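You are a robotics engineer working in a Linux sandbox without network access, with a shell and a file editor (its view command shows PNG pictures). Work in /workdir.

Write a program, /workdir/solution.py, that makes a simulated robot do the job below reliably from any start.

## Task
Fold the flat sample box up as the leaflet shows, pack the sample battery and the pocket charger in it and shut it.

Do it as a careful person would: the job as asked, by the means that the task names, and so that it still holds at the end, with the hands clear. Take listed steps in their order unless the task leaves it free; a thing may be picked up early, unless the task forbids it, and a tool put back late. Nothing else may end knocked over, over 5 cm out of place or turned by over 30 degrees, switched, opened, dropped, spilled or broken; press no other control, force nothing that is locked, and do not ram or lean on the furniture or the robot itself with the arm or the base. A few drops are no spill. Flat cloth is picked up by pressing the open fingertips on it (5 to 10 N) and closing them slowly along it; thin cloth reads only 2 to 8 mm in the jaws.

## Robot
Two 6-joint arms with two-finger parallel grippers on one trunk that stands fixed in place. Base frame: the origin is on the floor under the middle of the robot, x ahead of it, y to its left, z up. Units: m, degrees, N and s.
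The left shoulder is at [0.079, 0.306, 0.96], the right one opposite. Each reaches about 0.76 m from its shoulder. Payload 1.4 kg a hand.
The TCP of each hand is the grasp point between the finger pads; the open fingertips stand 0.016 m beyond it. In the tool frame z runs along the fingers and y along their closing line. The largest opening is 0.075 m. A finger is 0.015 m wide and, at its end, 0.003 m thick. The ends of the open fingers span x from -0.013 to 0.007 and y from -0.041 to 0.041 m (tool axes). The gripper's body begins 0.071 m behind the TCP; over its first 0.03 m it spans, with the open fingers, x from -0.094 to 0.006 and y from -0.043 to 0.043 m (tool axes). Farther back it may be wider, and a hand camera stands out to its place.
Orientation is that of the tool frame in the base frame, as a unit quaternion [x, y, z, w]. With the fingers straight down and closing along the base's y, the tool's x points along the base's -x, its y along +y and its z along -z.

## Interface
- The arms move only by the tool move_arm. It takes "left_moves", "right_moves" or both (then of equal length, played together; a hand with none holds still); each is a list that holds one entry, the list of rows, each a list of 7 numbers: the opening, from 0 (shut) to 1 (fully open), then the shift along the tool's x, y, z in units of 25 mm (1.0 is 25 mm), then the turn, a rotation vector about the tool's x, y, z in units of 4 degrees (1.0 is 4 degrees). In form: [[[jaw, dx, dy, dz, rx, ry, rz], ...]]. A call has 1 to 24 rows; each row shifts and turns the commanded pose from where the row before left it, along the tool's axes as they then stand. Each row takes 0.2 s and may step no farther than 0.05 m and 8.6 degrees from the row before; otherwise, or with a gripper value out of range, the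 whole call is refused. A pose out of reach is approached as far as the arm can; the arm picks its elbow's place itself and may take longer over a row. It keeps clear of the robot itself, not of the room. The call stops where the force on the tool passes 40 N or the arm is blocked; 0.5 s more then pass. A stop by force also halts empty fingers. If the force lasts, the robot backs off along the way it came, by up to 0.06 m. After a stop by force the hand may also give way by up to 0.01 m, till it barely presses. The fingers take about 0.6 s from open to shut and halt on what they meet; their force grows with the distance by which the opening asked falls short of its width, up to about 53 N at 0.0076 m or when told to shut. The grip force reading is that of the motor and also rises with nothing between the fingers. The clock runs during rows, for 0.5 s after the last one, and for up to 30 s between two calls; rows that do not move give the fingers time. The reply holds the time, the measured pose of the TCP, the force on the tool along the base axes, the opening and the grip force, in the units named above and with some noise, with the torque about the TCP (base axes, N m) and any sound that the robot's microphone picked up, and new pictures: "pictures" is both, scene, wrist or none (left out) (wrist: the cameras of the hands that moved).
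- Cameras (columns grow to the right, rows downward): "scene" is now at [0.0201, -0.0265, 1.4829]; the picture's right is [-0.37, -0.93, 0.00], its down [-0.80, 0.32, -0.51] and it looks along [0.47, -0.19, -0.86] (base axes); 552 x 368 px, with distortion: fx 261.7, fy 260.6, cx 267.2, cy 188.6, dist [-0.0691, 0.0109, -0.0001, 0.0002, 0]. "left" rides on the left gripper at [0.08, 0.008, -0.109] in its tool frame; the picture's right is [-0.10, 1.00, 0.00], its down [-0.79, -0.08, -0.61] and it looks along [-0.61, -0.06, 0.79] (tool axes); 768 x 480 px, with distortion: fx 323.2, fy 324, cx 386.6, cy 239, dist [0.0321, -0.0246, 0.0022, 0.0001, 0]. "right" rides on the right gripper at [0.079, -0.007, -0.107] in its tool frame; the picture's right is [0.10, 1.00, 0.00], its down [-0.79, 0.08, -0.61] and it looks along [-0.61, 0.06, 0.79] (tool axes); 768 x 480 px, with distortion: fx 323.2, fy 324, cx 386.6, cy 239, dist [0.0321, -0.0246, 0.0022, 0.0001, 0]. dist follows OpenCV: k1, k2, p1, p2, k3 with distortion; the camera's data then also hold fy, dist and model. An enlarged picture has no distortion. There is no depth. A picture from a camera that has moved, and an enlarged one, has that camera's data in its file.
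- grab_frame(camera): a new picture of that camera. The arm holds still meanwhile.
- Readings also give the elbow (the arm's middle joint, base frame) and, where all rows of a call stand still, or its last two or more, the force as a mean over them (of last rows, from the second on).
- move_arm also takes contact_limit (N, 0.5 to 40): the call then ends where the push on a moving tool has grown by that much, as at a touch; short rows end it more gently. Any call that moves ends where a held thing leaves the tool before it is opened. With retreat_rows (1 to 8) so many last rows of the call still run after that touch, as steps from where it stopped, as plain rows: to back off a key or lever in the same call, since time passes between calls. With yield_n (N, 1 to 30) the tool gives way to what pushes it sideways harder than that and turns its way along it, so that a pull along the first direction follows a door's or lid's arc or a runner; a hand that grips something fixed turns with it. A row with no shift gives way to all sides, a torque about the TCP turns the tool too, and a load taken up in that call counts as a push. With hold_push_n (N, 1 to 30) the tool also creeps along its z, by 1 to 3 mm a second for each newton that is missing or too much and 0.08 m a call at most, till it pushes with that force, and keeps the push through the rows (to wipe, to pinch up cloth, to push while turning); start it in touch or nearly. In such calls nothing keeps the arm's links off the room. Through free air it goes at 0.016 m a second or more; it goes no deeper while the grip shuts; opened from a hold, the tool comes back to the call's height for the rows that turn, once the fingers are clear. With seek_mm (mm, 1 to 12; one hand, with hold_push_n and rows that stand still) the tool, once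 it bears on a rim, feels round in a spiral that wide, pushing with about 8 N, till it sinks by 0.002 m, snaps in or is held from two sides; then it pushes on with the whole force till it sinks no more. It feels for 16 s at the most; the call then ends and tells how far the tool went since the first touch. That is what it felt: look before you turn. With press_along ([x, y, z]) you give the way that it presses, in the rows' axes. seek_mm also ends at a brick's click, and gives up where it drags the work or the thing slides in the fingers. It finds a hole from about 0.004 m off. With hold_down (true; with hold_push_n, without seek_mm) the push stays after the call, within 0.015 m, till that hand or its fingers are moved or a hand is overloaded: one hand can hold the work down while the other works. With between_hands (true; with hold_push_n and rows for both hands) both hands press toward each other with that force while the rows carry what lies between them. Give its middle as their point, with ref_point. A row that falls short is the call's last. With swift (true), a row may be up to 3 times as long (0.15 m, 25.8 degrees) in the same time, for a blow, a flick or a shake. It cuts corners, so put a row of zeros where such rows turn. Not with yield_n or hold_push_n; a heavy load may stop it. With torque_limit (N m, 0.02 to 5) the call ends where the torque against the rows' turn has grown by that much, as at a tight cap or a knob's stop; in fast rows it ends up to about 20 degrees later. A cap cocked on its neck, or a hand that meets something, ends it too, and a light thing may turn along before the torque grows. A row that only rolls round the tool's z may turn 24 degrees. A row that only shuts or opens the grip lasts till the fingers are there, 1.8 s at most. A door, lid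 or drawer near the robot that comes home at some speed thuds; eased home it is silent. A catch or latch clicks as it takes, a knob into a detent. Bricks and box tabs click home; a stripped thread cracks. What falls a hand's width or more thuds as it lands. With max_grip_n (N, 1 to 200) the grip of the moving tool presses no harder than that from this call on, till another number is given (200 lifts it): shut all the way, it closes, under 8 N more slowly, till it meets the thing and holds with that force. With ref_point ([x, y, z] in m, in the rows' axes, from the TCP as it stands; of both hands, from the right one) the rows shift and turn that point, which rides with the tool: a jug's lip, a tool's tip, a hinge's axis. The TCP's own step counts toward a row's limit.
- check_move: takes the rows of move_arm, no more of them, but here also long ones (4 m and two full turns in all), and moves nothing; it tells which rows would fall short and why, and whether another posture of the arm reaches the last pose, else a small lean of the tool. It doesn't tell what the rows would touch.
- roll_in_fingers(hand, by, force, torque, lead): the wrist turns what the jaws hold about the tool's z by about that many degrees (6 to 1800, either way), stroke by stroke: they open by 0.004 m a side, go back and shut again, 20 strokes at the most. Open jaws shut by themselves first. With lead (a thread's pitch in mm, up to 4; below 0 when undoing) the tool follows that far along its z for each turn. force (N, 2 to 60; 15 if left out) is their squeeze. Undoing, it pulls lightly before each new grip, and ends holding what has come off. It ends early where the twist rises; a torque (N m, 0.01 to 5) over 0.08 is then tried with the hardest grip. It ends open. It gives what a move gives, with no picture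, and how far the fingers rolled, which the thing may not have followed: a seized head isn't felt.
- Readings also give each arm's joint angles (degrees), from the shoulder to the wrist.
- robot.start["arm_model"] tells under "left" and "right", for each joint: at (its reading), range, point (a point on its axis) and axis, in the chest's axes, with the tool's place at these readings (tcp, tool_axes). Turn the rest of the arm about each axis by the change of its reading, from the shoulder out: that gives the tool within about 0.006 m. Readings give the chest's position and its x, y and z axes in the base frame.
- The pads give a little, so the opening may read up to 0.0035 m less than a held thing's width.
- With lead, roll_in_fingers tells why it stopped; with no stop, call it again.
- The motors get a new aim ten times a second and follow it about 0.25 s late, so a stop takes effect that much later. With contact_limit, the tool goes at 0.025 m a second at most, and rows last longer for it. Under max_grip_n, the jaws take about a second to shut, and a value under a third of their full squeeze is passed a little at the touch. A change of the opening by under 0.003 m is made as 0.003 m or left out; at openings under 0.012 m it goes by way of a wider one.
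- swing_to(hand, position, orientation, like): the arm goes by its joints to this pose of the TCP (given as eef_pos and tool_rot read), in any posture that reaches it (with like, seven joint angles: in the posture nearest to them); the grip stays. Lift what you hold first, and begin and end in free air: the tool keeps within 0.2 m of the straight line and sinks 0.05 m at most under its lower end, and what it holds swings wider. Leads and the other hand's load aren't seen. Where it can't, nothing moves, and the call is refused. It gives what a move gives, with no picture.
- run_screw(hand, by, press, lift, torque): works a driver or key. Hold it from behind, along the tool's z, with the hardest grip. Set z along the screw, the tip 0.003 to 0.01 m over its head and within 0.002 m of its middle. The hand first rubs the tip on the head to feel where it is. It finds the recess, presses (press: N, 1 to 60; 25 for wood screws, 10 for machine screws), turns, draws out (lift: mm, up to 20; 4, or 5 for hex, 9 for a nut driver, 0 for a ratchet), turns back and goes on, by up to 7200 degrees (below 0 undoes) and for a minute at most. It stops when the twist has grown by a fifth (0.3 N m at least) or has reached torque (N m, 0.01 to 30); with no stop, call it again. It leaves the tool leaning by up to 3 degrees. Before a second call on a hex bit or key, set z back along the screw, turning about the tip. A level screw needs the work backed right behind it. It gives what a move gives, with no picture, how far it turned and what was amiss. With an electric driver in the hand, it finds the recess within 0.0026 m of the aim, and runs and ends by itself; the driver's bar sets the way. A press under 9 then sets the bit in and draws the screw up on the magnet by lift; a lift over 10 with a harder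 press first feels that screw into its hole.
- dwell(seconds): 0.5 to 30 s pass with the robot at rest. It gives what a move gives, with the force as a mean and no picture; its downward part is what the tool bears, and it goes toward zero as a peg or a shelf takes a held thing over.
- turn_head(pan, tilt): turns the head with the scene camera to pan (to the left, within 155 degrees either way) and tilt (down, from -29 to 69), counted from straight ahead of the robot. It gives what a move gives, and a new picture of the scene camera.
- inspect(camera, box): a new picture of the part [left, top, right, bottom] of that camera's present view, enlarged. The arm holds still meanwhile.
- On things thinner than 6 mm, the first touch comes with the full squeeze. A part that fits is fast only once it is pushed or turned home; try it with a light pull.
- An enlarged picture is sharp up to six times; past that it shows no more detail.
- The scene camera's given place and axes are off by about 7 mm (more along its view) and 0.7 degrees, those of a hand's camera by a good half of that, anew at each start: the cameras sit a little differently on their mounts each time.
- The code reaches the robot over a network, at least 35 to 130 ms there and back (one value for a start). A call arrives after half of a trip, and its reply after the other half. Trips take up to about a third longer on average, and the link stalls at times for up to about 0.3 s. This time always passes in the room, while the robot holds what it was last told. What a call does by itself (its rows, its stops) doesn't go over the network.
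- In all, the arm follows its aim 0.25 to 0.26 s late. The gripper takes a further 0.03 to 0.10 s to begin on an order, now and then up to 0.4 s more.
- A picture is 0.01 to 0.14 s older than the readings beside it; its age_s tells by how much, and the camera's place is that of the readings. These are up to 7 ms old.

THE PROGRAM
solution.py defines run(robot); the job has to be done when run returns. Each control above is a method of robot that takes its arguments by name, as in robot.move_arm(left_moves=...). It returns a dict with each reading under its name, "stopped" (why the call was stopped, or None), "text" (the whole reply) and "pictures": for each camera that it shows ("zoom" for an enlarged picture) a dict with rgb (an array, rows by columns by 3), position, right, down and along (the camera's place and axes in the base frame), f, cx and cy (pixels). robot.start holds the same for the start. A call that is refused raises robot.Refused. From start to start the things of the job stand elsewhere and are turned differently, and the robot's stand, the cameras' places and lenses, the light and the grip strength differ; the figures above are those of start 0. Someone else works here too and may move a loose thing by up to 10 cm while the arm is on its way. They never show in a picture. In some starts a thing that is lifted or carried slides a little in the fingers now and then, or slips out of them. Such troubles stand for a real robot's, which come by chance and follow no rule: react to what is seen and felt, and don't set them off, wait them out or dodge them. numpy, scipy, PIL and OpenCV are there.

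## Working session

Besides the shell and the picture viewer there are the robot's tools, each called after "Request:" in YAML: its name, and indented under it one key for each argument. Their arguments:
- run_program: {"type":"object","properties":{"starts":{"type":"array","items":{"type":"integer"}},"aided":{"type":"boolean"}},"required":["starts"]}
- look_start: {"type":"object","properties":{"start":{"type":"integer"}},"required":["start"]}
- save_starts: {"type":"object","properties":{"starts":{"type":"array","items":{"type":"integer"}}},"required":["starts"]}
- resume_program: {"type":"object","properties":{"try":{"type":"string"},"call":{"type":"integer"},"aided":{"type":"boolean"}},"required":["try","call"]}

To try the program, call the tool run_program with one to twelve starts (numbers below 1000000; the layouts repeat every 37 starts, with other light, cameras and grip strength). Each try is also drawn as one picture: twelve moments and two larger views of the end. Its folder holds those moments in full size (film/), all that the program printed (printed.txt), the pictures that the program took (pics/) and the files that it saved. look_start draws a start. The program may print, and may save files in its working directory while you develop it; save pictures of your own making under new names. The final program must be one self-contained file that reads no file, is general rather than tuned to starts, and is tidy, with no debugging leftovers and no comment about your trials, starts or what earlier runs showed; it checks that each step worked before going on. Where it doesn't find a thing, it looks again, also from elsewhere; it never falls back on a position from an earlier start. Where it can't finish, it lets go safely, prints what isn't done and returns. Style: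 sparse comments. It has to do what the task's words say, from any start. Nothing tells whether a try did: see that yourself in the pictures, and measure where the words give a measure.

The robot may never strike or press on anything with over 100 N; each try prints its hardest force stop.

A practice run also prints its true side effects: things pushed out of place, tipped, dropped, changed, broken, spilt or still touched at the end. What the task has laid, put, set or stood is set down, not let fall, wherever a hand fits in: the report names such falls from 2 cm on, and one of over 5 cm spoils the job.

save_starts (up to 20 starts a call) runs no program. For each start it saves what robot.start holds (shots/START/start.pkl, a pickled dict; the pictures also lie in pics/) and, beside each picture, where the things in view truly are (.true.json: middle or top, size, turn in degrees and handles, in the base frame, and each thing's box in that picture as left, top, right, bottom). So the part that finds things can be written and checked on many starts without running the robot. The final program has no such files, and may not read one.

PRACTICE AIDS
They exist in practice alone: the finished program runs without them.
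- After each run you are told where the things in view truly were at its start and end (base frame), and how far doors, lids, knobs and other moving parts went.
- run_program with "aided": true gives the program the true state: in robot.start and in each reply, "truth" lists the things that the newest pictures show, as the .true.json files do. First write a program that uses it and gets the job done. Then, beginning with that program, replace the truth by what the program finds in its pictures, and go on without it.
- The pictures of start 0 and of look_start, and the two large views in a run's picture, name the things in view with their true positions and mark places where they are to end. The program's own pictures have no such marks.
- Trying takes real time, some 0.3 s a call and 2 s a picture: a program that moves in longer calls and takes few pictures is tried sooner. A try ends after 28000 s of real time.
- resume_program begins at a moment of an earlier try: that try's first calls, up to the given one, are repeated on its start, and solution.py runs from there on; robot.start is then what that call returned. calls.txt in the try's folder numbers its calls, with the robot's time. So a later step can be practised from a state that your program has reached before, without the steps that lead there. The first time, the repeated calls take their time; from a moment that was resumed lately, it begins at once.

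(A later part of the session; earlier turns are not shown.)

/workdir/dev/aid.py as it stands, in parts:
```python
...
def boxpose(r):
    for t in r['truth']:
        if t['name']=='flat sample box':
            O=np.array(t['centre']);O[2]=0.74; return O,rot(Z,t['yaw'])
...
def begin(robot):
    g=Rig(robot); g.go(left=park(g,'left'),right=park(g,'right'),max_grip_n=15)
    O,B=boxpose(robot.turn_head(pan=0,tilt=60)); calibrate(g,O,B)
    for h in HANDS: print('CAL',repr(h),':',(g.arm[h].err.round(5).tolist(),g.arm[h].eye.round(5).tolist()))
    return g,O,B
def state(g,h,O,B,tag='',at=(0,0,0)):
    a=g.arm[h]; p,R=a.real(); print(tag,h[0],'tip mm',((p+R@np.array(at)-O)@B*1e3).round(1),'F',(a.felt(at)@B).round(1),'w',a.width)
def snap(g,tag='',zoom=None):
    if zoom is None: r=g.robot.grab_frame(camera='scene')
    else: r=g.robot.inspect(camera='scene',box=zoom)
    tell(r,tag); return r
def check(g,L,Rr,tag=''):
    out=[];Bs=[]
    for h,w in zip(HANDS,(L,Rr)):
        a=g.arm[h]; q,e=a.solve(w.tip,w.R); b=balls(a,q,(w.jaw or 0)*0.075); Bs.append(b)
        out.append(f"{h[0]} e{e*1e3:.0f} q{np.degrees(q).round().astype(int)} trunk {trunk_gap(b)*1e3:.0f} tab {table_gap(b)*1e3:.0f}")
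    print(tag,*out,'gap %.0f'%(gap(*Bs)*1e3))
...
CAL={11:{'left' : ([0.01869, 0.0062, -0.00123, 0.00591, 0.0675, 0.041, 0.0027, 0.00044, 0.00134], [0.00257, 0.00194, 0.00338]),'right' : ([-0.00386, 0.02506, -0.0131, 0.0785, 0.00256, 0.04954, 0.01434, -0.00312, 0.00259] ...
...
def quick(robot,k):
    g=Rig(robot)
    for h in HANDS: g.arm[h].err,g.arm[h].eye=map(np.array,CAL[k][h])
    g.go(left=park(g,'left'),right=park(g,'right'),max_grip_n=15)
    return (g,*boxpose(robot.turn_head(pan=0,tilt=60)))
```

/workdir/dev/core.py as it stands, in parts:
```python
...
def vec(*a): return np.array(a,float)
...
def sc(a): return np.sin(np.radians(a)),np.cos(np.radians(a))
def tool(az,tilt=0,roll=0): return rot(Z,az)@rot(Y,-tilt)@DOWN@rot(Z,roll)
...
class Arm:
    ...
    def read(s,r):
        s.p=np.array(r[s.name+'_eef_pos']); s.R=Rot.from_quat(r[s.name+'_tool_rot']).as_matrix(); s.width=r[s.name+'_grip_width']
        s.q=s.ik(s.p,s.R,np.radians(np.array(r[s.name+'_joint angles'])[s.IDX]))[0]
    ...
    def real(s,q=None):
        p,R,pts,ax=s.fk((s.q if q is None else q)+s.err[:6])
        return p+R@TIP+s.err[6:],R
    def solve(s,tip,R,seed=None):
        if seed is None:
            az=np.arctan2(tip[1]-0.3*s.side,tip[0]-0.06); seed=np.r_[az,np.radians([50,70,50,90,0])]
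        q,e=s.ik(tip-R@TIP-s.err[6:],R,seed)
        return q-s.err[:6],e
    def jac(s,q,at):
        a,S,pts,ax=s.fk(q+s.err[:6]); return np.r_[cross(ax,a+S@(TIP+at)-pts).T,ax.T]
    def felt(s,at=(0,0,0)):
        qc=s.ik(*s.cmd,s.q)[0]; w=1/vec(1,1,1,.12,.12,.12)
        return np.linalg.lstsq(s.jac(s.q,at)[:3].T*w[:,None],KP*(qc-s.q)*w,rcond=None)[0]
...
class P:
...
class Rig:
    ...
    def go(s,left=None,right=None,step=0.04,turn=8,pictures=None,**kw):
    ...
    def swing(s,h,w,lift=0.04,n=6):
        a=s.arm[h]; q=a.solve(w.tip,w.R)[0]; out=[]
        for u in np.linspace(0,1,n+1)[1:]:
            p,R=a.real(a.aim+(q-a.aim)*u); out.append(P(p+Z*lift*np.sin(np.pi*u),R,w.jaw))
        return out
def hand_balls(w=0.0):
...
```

View /workdir/pics/s.png

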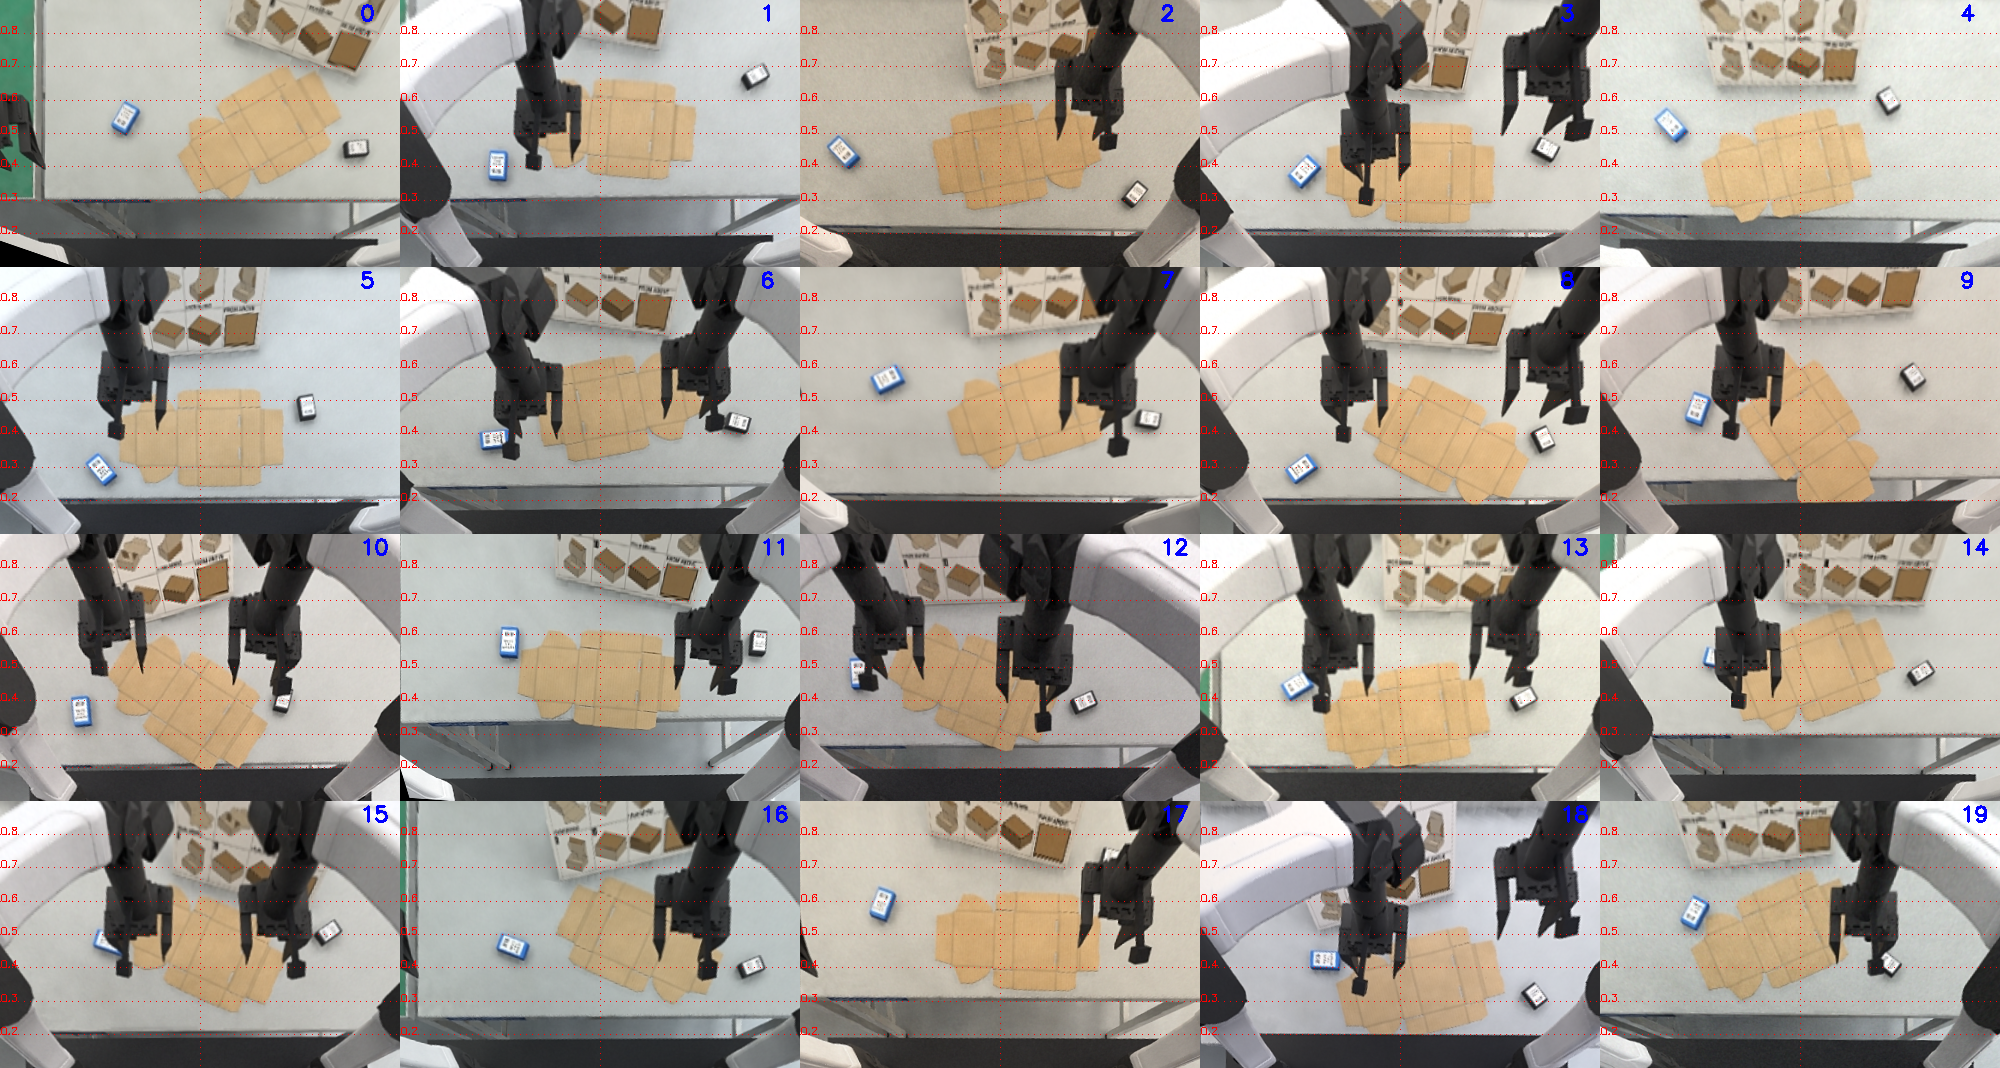

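```bash
cd /workdir && python3 - <<'E'
s=open('dev/core.py').read()
s=s.replace("""            p,R=a.real(a.aim+(q-a.aim)*u); out.append(P(p+Z*lift*np.sin(np.pi*u),R,w.jaw))
""","""            m=a.aim+(q-a.aim)*u; J=a.jac(m,np.zeros(3))[:3]
            out.append((m+J.T@np.linalg.solve(J@J.T+1e-3*np.eye(3),Z*lift*np.sin(np.pi*u)),w.jaw))
""")
open('dev/core.py','w').write(s)
E
cat > dev/e9.py <<'E'
def run(robot):
    g,O,B=begin(robot); L,Rr=g.arm['left'],g.arm['right']
    for sx in (1,-1):
        O,B=boxpose(snap(g)); u=B@vec(sx,0,0)
        H=B@tool(-90,25); hat=vec(0.0075,0,0); p=O+B@vec(-0.015*sx,0.05,0.003)
        def hold(f): return P(p,H,0,vec(0,0,-15)+f*u,hat)
        T=B@tool(90,30); at=vec(0.0075,0.003*np.sign(-u@T[:,1]),0); h0=O+B@vec(0.0865*sx,-0.04,0.0015)
        def arc(th,N,Ft,r=0.058,d=-0.0015):
            s,c=sc(th); a=u*c+Z*s; t=Z*c-u*s
            return P(h0+a*r+t*d,T,0,-N*a+Ft*t,at)
        check(g,hold(0),arc(0,0,0));check(g,hold(0),arc(120,0,0))
        g.go(left=g.swing('left',P(p+Z*0.03,H,0,at=hat)),right=g.swing('right',arc(0,0,0,0.066,0.03),0.08))
        g.go(left=[P(p,H,at=hat),hold(0),hold(0)],right=[arc(0,0,0,0.066),arc(0,0,-4,0.066)],step=0.02); state(g,'right',O,B,'down',at)
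        g.go(left=[hold(3)],right=[arc(0,8,-2)]*2,step=0.01); state(g,'right',O,B,'push',at); state(g,'left',O,B,'',hat)
        for th in (8,16,25,35,50,70,90,105,120):
            g.go(left=[hold(3*sc(th)[1]-2*sc(th)[0])],right=[arc(th,7,min(2.8,th*0.12))],step=0.006); state(g,'right',O,B,th,at); snap(g)
        g.go(right=[arc(100,3,1),arc(90,0,0),arc(90,0,0,0.09)],step=0.01); snap(g,'RELEASED')
        g.go(left=[P(p,H,at=hat),P(p+Z*0.08,H,at=hat)])
E
cat dev/core.py dev/aid.py dev/e9.py > solution.py
```

```text
(no output)
```

Request:
run_program:
  starts: [5]
  aided: true

```text
start 5: the program ran to its end; ended at 74 s after 60 calls; force stops 0; side effects: none; picture: runs/021_start5/film.png
truly, at the start (base frame, m): flat sample box middle [0.386, -0.048, 0.741], turned 0.0 degrees; sample battery middle [0.291, 0.3, 0.748], turned 130.0 degrees; flat sample box inside top [0.386, -0.047, 0.743], turned 0.0 degrees; pocket charger middle [0.467, -0.303, 0.749], turned -81.0 degrees; flat sample box left lid wing middle [0.282, 0.141, 0.741], turned to 0.0 degrees (shut 90.0, open 0.0); flat sample box lid middle [0.386, 0.138, 0.741], turned to -0.0 degrees (shut 90.0, open 0.0); flat sample box left back ear middle [0.27, 0.044, 0.741], turned to 0.0 degrees (shut 90.0, open 0.0); flat sample box lid flap middle [0.386, 0.224, 0.741], turned to -0.0 degrees (shut 90.0, open 0.0); flat sample box back wall middle [0.386, 0.047, 0.741], turned to -0.0 degrees (shut 90.0, open 0.0); flat sample box right lid wing middle [0.489, 0.141, 0.741], turned to 0.0 degrees (shut 90.0, open 0.0); flat sample box left side middle [0.27, -0.049, 0.741], turned to -0.0 degrees (shut 90.0, open 0.0); flat sample box right back ear middle [0.501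, 0.044, 0.741], turned to 0.0 degrees (shut 90.0, open 0.0); flat sample box right side middle [0.502, -0.048, 0.741], turned to -0.0 degrees (shut 90.0, open 0.0); flat sample box left front ear middle [0.271, -0.141, 0.741], turned to -0.0 degrees (shut 90.0, open 0.0); flat sample box front wall middle [0.386, -0.144, 0.741], turned to -0.0 degrees (shut 90.0, open 0.0); flat sample box inner wall middle [0.386, -0.208, 0.741], turned to -0.0 degrees (shut 90.0, open 0.0)
truly, at the end (base frame, m): flat sample box middle [0.37, -0.047, 0.742], turned -7.0 degrees; sample battery middle [0.291, 0.3, 0.748], turned 130.0 degrees; flat sample box inside top [0.37, -0.045, 0.743], turned -7.0 degrees; pocket charger middle [0.467, -0.303, 0.749], turned -81.0 degrees; flat sample box back wall middle [0.382, 0.048, 0.742], turned to -0.0 degrees (shut 90.0, open 0.0); flat sample box left side middle [0.255, -0.032, 0.742], turned to 0.0 degrees (shut 90.0, open 0.0); flat sample box left front ear middle [0.243, -0.124, 0.742], turned to 0.0 degrees (shut 90.0, open 0.0); flat sample box right side middle [0.484, -0.061, 0.742], turned to 0.0 degrees (shut 90.0, open 0.0); flat sample box right back ear middle [0.496, 0.031, 0.742], turned to 0.0 degrees (shut 90.0, open 0.0); flat sample box front wall middle [0.357, -0.142, 0.742], turned to 0.0 degrees (shut 90.0, open 0.0); flat sample box wall top middle [0.353, -0.174, 0.742], turned to 0.0 degrees (shut 90.0, open 0.0); flat sample box left back ear middle [0.267, 0.06, 0.742], turned to 0.0 degrees (shut 90.0, open 0.0); flat sample box lid middle [0.393, 0.138, 0.742], turned to -0.0 degrees (shut 90.0, open 0.0); flat sample box inner wall middle [0.349, -0.205, 0.742], turned to -0.0 degrees (shut 90.0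, open 0.0); flat sample box right lid wing middle [0.496, 0.128, 0.742], turned to 0.0 degrees (shut 90.0, open 0.0); flat sample box right front ear middle [0.472, -0.153, 0.742], turned to 0.0 degrees (shut 90.0, open 0.0)
truly, parts that move: flat sample box left lid wing turns from 90 (shut) to 0 (open) degrees: 0 at the start, 0 to 0 on the way, 0 at the end; flat sample box lid turns from 90 (shut) to 0 (open) degrees: -0 at the start, -0 to -0 on the way, -0 at the end; flat sample box left back ear turns from 90 (shut) to 0 (open) degrees: 0 at the start, 0 to 0 on the way, 0 at the end; flat sample box lid flap turns from 90 (shut) to 0 (open) degrees: -0 at the start, -0 to -0 on the way, -0 at the end; flat sample box back wall turns from 90 (shut) to 0 (open) degrees: -0 at the start, -0 to -0 on the way, -0 at the end; flat sample box right lid wing turns from 90 (shut) to 0 (open) degrees: 0 at the start, 0 to 0 on the way, 0 at the end; flat sample box left side turns from 90 (shut) to 0 (open) degrees: -0 at the start, -0 to -0 on the way, 0 at the end; flat sample box right back ear turns from 90 (shut) to 0 (open) degrees: 0 at the start, 0 to 0 on the way, 0 at the end
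2  13.1] F [-5.6  1.1  2.5] w 0.0
  T  box [0.369, -0.045, 0.741] yaw -7.0 tilt 0; right side=12.0
50 r tip mm [ 67.3 -52.9  17. ] F [-1.2  0.2  2.3] w 0.0
  T  box [0.368, -0.045, 0.741] yaw -7.0 tilt 0
70 r tip mm [ 49.4 -55.7  26.5] F [0.5 0.3 0.5] w 0.0
  T  box [0.368, -0.045, 0.741] yaw -7.0 tilt 0
90 r tip mm [ 44.6 -55.5  28.4] F [ 0.4 -0.3  1.2] w 0.0
  T  box [0.368, -0.045, 0.741] yaw -7.0 tilt 0
105 r tip mm [ 44.8 -54.7  29.9] F [ 0.2 -0.7  1. ] w 0.0
  T  box [0.368, -0.045, 0.741] yaw -7.0 tilt 0
120 r tip mm [ 48.7 -53.4  28.9] F [ 0.3 -0.2  0.9] w 0.0
  T  box [0.368, -0.045, 0.741] yaw -7.0 tilt 0
  T RELEASED box [0.367, -0.045, 0.741] yaw -7.0 tilt 0
  T  box [0.368, -0.046, 0.742] yaw -7.0 tilt 0
 l e0 q[ 39  42 100  21  66 -51] trunk 173 tab 64 r e0 q[ 52  16 151 -15  76 -28] trunk -2 tab 50 gap 69
 l e0 q[ 39  42 100  21  66 -51] trunk 173 tab 64 r e0 q[ 38  13 134   9  70 -42] trunk 88 tab 102 gap 21
STOP left None [('left hand out of reach, approached as far as the arm can', 'row 5 (row 5: the arm would meet the other arm; short by 0.019 m and 1.0 degrees)')]
STOP left stopped in row 6 (left hand): the arm was blocked; the commanded pose is now the measured one []
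STOP right stopped in row 6 (left hand): the arm was blocked; the commanded pose is now the measured one []
down r tip mm [ 56.6 -47.1  90.8] F [0. 0. 0.] w 0.0
push r tip mm [-103.9  -29.7   13.7] F [ 2.4  2.3 -6.2] w 0.0
 l tip mm [-11.5  58.9   0.4] F [ -1.2  -1.1 -17.6] w 0.0001
8 r tip mm [-106.6  -28.3   20.3] F [ 0.6  0.1 -0.7] w 0.0
  T  box [0.368, -0.046, 0.741] yaw -7.0 tilt 0
16 r tip mm [-104.4  -26.8   29.5] F [ 0.9  0.2 -1.3] w 0.0
  T  box [0.368, -0.046, 0.741] yaw -7.0 tilt 0
25 r tip mm [-99.6 -28.4  38.3] F [ 1.1  0.5 -1.6] w 0.0
  T  box [0.368, -0.046, 0.741] yaw -7.0 tilt 0
35 r tip mm [-97.2 -32.4  42.6] F [ 0.1 -0.9  1.5] w 0.0
  T  box [0.368, -0.046, 0.741] yaw -7.0 tilt 0
50 r tip mm [-93.9 -38.9  48.7] F [-0.1 -0.8  1.3] w 0.0
  T  box [0.368, -0.046, 0.741] yaw -7.0 tilt 0
70 r tip mm [-88.  -48.4  53.2] F [ 0.6  0.3 -1.3] w 0.0
  T  box [0.368, -0.046, 0.741] yaw -7.0 tilt 0
90 r tip mm [-85.5 -56.   50. ] F [ 0.6  0.1 -1.3] w 0.0
  T  box [0.368, -0.046, 0.741] yaw -7.0 tilt 0
105 r tip mm [-85.3 -60.   43.5] F [ 0.1 -0.2 -0.3] w 0.0
  T  box [0.368, -0.046, 0.741] yaw -7.0 tilt 0
120 r tip mm [-86.5 -64.9  34.8] F [ 0.2 -0.1 -0.3] w 0.0
  T  box [0.368, -0.046, 0.741] yaw -7.0 tilt 0
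  T RELEASED box [0.368, -0.046, 0.741] yaw -7.0 tilt 0
```

```bash
cd /workdir && head -32 runs/021_start5/printed.txt | cut -c1-190
```

```text
cal left 253 259 [ 6.5 11.6  1.2] [ 4.1  1.4 -4.2] [-0.7  1.6  0.7]
cal left 180 181 [ 2.6  2.1 -2.8] [ 0.8 -0.3  0. ] [-0.7  1.5  0.7]
cal left 156 160 [-1.1  0.7 -0.9] [-0.1  0.  -0.4] [-0.7  1.6  0.7]
cal right 238 254 [ 0.3 -4.3  1.6] [ 0.   1.5 -1.5] [0.9 0.6 0.2]
cal right 185 185 [-1.9  1.9 -1.4] [-0.5  0.2 -0.1] [1.  0.4 0.2]
cal right 165 170 [-0.5  5.4 -1.8] [0.1 0.4 0.5] [0.9 0.5 0.2]
CAL 'left' : ([0.01616, 0.00193, 0.00139, 0.05837, 0.05271, -0.05082, 0.01667, -0.00101, -0.00146], [-0.00067, 0.00159, 0.0007])
CAL 'right' : ([0.00549, 0.00595, 0.0016, 0.0173, -0.00784, 0.0251, 0.00736, -0.00255, 0.00187], [0.00093, 0.00045, 0.00018])
  T  box [0.386, -0.048, 0.741] yaw 0.0 tilt 0
 l e0 q[ 41  38 106  15  69 -42] trunk 158 tab 64 r e0 q[ 20  60  66  41  62 -69] trunk 223 tab 50 gap 77
 l e0 q[ 41  38 106  15  69 -42] trunk 158 tab 64 r e0 q[ 24  37  96  33  63 -64] trunk 236 tab 102 gap 21
down r tip mm [150.1 -42.4  -1.1] F [ 0.3  0.5 -4.1] w 0.0
push r tip mm [137.  -42.8  -1.1] F [-7.   0.5 -2.7] w 0.0
 l tip mm [-13.2  55.    0.7] F [  2.6  -0.3 -14.4] w 0.0
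8 r tip mm [134.  -44.9   1.3] F [-6.   0.2  0.9] w 0.0
  T  box [0.382, -0.048, 0.741] yaw -2.0 tilt 0; right side=2.3
16 r tip mm [128.7 -47.3   5.3] F [-6.   0.3  1.8] w 0.0
  T  box [0.378, -0.047, 0.741] yaw -3.0 tilt 0; right side=5.1
25 r tip mm [120.1 -51.3  10. ] F [-5.6  1.   2. ] w 0.0
  T  box [0.372, -0.046, 0.741] yaw -5.0 tilt 0; right side=9.7
35 r tip mm [114.7 -54.2  13.1] F [-5.6  1.1  2.5] w 0.0
  T  box [0.369, -0.045, 0.741] yaw -7.0 tilt 0; right side=12.0
50 r tip mm [ 67.3 -52.9  17. ] F [-1.2  0.2  2.3] w 0.0
  T  box [0.368, -0.045, 0.741] yaw -7.0 tilt 0
70 r tip mm [ 49.4 -55.7  26.5] F [0.5 0.3 0.5] w 0.0
  T  box [0.368, -0.045, 0.741] yaw -7.0 tilt 0
90 r tip mm [ 44.6 -55.5  28.4] F [ 0.4 -0.3  1.2] w 0.0
  T  box [0.368, -0.045, 0.741] yaw -7.0 tilt 0
105 r tip mm [ 44.8 -54.7  29.9] F [ 0.2 -0.7  1. ] w 0.0
  T  box [0.368, -0.045, 0.741] yaw -7.0 tilt 0
120 r tip mm [ 48.7 -53.4  28.9] F [ 0.3 -0.2  0.9] w 0.0
  T  box [0.368, -0.045, 0.741] yaw -7.0 tilt 0
```

```bash
cd /workdir && cat >> dev/aid.py <<'E'
CAL[5]={'left' : ([0.01616, 0.00193, 0.00139, 0.05837, 0.05271, -0.05082, 0.01667, -0.00101, -0.00146], [-0.00067, 0.00159, 0.0007]),'right' : ([0.00549, 0.00595, 0.0016, 0.0173, -0.00784, 0.0251, 0.00736, -0.00255, 0.00187], [0.00093, 0.00045, 0.00018])}
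def brief(g,h,O,B,tag='',at=(0,0,0)):
    a=g.arm[h]; p,R=a.real(); r=g.robot.grab_frame(camera='scene')
    s=' '.join(f"{t['name'][16:]}={t['now']}" for t in r['truth'] if abs(t.get('now',0))>1.5)
    b=[f"{t['centre']} {t['yaw']} {t['tilt']}" for t in r['truth'] if t['name']=='flat sample box']
    print(tag,((p+R@np.array(at)-O)@B*1e3).round(1),'F',(a.felt(at)@B).round(1),*b,s); return r
E
cat > dev/e9.py <<'E'
def run(robot):
    g,O,B=quick(robot,5); L,Rr=g.arm['left'],g.arm['right']
    sx=1; u=B@vec(sx,0,0)
    H=B@tool(-90,20); hat=vec(0.0075,0,0); p=O+B@vec(-0.025*sx,0.0,0.003)
    def hold(f): return P(p,H,0,vec(0,0,-22)+f*u,hat)
    T=B@tool(90,20); at=vec(0.0075,0.003*np.sign(-u@T[:,1]),0); h0=O+B@vec(0.0865*sx,-0.01,0.0015)
    def arc(th,N,Ft,r=0.058,d=-0.0015):
        s,c=sc(th); a=u*c+Z*s; t=Z*c-u*s
        return P(h0+a*r+t*d,T,0,-N*a+Ft*t,at)
    check(g,hold(0),arc(0,0,0));check(g,hold(0),arc(60,0,0))
    g.go(left=g.swing('left',P(p+Z*0.03,H,0,at=hat)),right=g.swing('right',arc(0,0,0,0.066,0.03),0.08))
    g.go(left=[P(p,H,at=hat),hold(0),hold(0)],right=[arc(0,0,0,0.066),arc(0,0,-4,0.066)],step=0.02); brief(g,'right',O,B,'down',at)
    g.go(left=[hold(4),hold(8),hold(8)],right=[arc(0,7,-2),arc(0,13,-2),arc(0,13,-2)],step=0.02); brief(g,'right',O,B,'push',at); state(g,'left',O,B,'',hat)
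    for th in (4,8,12,16,20,25,30,36,43,50):
        g.go(left=[hold(8*sc(th)[1])],right=[arc(th,13,min(6,1+th*0.25))],step=0.006); brief(g,'right',O,B,th,at)
    state(g,'left',O,B,'',hat)
    g.go(left=[hold(0)],right=[arc(40,3,1),arc(30,0,0),arc(30,0,0,0.09)],step=0.01); snap(g,'RELEASED')
    g.go(left=[P(p,H,at=hat),P(p+Z*0.08,H,at=hat)])
E
cat dev/core.py dev/aid.py dev/e9.py > solution.py
```

```text
(no output)
```

Request:
run_program:
  starts: [5]
  aided: true

```text
start 5: the program ran to its end; ended at 41 s after 30 calls; force stops 0; side effects: none; picture: runs/022_start5/film.png
truly, at the start (base frame, m): flat sample box middle [0.386, -0.048, 0.741], turned 0.0 degrees; sample battery middle [0.291, 0.3, 0.748], turned 130.0 degrees; flat sample box inside top [0.386, -0.047, 0.743], turned 0.0 degrees; pocket charger middle [0.467, -0.303, 0.749], turned -81.0 degrees; flat sample box left lid wing middle [0.282, 0.141, 0.741], turned to 0.0 degrees (shut 90.0, open 0.0); flat sample box lid middle [0.386, 0.138, 0.741], turned to -0.0 degrees (shut 90.0, open 0.0); flat sample box left back ear middle [0.27, 0.044, 0.741], turned to 0.0 degrees (shut 90.0, open 0.0); flat sample box lid flap middle [0.386, 0.224, 0.741], turned to -0.0 degrees (shut 90.0, open 0.0); flat sample box back wall middle [0.386, 0.047, 0.741], turned to -0.0 degrees (shut 90.0, open 0.0); flat sample box right lid wing middle [0.489, 0.141, 0.741], turned to 0.0 degrees (shut 90.0, open 0.0); flat sample box left side middle [0.27, -0.049, 0.741], turned to -0.0 degrees (shut 90.0, open 0.0); flat sample box right back ear middle [0.501, 0.044, 0.741], turned to 0.0 degrees (shut 90.0, open 0.0); flat sample box right side middle [0.502, -0.048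, 0.741], turned to -0.0 degrees (shut 90.0, open 0.0); flat sample box left front ear middle [0.271, -0.141, 0.741], turned to -0.0 degrees (shut 90.0, open 0.0); flat sample box front wall middle [0.386, -0.144, 0.741], turned to -0.0 degrees (shut 90.0, open 0.0); flat sample box inner wall middle [0.386, -0.208, 0.741], turned to -0.0 degrees (shut 90.0, open 0.0)
truly, at the end (base frame, m): flat sample box middle [0.385, -0.052, 0.742], turned 0.0 degrees; sample battery middle [0.291, 0.3, 0.748], turned 130.0 degrees; flat sample box inside top [0.385, -0.05, 0.743], turned 0.0 degrees; pocket charger middle [0.467, -0.303, 0.749], turned -81.0 degrees; flat sample box right side middle [0.5, -0.052, 0.742], turned to 0.2 degrees (shut 90.0, open 0.0); flat sample box left side middle [0.269, -0.052, 0.742], turned to 0.1 degrees (shut 90.0, open 0.0); flat sample box right front ear middle [0.5, -0.145, 0.742], turned to 0.0 degrees (shut 90.0, open 0.0); flat sample box back wall middle [0.385, 0.044, 0.742], turned to -0.0 degrees (shut 90.0, open 0.0); flat sample box right back ear middle [0.5, 0.04, 0.742], turned to 0.0 degrees (shut 90.0, open 0.0); flat sample box front wall middle [0.385, -0.148, 0.742], turned to 0.0 degrees (shut 90.0, open 0.0); flat sample box left back ear middle [0.269, 0.041, 0.742], turned to 0.0 degrees (shut 90.0, open 0.0); flat sample box left front ear middle [0.269, -0.144, 0.742], turned to 0.0 degrees (shut 90.0, open 0.0); flat sample box wall top middle [0.385, -0.18, 0.742], turned to -0.0 degrees (shut 90.0, open 0.0); flat sample box inner wall middle [0.385, -0.212, 0.742], turned to -0.0 degrees (shut 90.0, open 0.0); leaflet middle [0.729, 0.049, 0.873], turned -87.0 degrees; flat sample box lid middle [0.385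, 0.134, 0.742], turned to -0.0 degrees (shut 90.0, open 0.0)
truly, parts that move: flat sample box left lid wing turns from 90 (shut) to 0 (open) degrees: 0 at the start, 0 to 0 on the way, 0 at the end; flat sample box lid turns from 90 (shut) to 0 (open) degrees: -0 at the start, -0 to -0 on the way, -0 at the end; flat sample box left back ear turns from 90 (shut) to 0 (open) degrees: 0 at the start, 0 to 0 on the way, 0 at the end; flat sample box lid flap turns from 90 (shut) to 0 (open) degrees: -0 at the start, -0 to -0 on the way, -0 at the end; flat sample box back wall turns from 90 (shut) to 0 (open) degrees: -0 at the start, -0 to -0 on the way, -0 at the end; flat sample box right lid wing turns from 90 (shut) to 0 (open) degrees: 0 at the start, 0 to 0 on the way, 0 at the end; flat sample box left side turns from 90 (shut) to 0 (open) degrees: -0 at the start, -0 to 0.1 on the way, 0.1 at the end; flat sample box right back ear turns from 90 (shut) to 0 (open) degrees: 0 at the start, 0 to 0 on the way, 0 at the end
.385, -0.049, 0.741] 0.0 0 right side=10.8
STOP left stopped in row 1 (right hand): the arm was blocked (hand on something outside); the commanded pose is now the measured one []
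STOP right stopped in row 1 (right hand): the arm was blocked (hand on something outside); the commanded pose is now the measured one []
8 [160.5  -8.4  16. ] F [0. 0. 0.] [0.384, -0.05, 0.742] 0.0 0 
STOP right None [('right hand out of reach, approached as far as the arm can', 'row 19 (row 19: the arm would meet the other arm; short by 0.005 m and 1.0 degrees)')]
12 [ 25.1 -19.8  14.6] F [0. 0. 0.] [0.386, -0.05, 0.741] 0.0 0 
16 [ 27.2 -19.6  14.2] F [ 0.1 -0.3 -0.7] [0.386, -0.05, 0.741] 0.0 0 
STOP right None [('right hand out of reach, approached as far as the arm can', 'row 1 (row 1: the arm would meet the other arm; short by 0.003 m and 0.0 degrees)')]
20 [ 24.  -21.7  13.3] F [0. 0. 0.] [0.386, -0.05, 0.741] 0.0 0 
STOP left stopped in row 2 (left hand): the arm was blocked (hand on something outside); the commanded pose is now the measured one []
STOP right stopped in row 2 (left hand): the arm was blocked (hand on something outside); the commanded pose is now the measured one []
25 [ 23.1 -21.3  14.2] F [0. 0. 0.] [0.385, -0.051, 0.742] 0.0 0 
STOP left None [('left hand out of reach, approached as far as the arm can', 'row 11 (row 11: the arm would meet the other arm; short by 0.005 m and 1.0 degrees)')]
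30 [ 15.  -24.4  16.5] F [ 0.4 -0.1  0.7] [0.385, -0.051, 0.741] 0.0 0 
STOP left stopped in row 2 (left hand): the arm was blocked (hand on something outside); the commanded pose is now the measured one []
STOP right stopped in row 2 (left hand): the arm was blocked (hand on something outside); the commanded pose is now the measured one []
36 [ 15.3 -25.7  16.8] F [0. 0. 0.] [0.385, -0.051, 0.742] 0.0 0 
STOP left None [('left hand out of reach, approached as far as the arm can', 'row 9 (row 9: the arm would meet the other arm; short by 0.006 m and 1.0 degrees)')]
43 [  5.1 -30.4  17.8] F [ 0.8 -0.2  1.2] [0.385, -0.051, 0.741] 0.0 0 
STOP left stopped in row 1 (left hand): the arm was blocked (hand on something outside); the commanded pose is now the measured one []
STOP right stopped in row 1 (left hand): the arm was blocked (hand on something outside); the commanded pose is now the measured one []
50 [  4.9 -31.1  17.6] F [0. 0. 0.] [0.384, -0.052, 0.742] 0.0 0 
 l tip mm [-32.2   2.9   6.1] F [0. 0. 0.] w 0.0
  T RELEASED box [0.384, -0.052, 0.741] yaw 0.0 tilt 0
```

```bash
cd /workdir && ls dev runs | head -80
```

```text
dev:
L.py
aid.py
an1.py
an10.py
an2.py
an3.py
an4.py
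an5.py
an6.py
an7.py
an8.py
an9.py
cal_fit.pkl
core.py
e1.py
e2.py
e3.py
e4.py
e5.py
e6.py
e7.py
e8.py
e9.py
geo.py
lib0.py
lib1.py
o1.py
rect.py
s1.py
sheet.py
sup.pkl
t1.py
vis0.py

runs:
002_start0
004_start5
005_start5
006_start11
007_start11
008_start11
009_start11
010_start11
011_start11
012_start11
013_start11
014_start11
015_start17
016_start17
017_start11
018_start11
019_start11
020_start11
021_start5
022_start5
```

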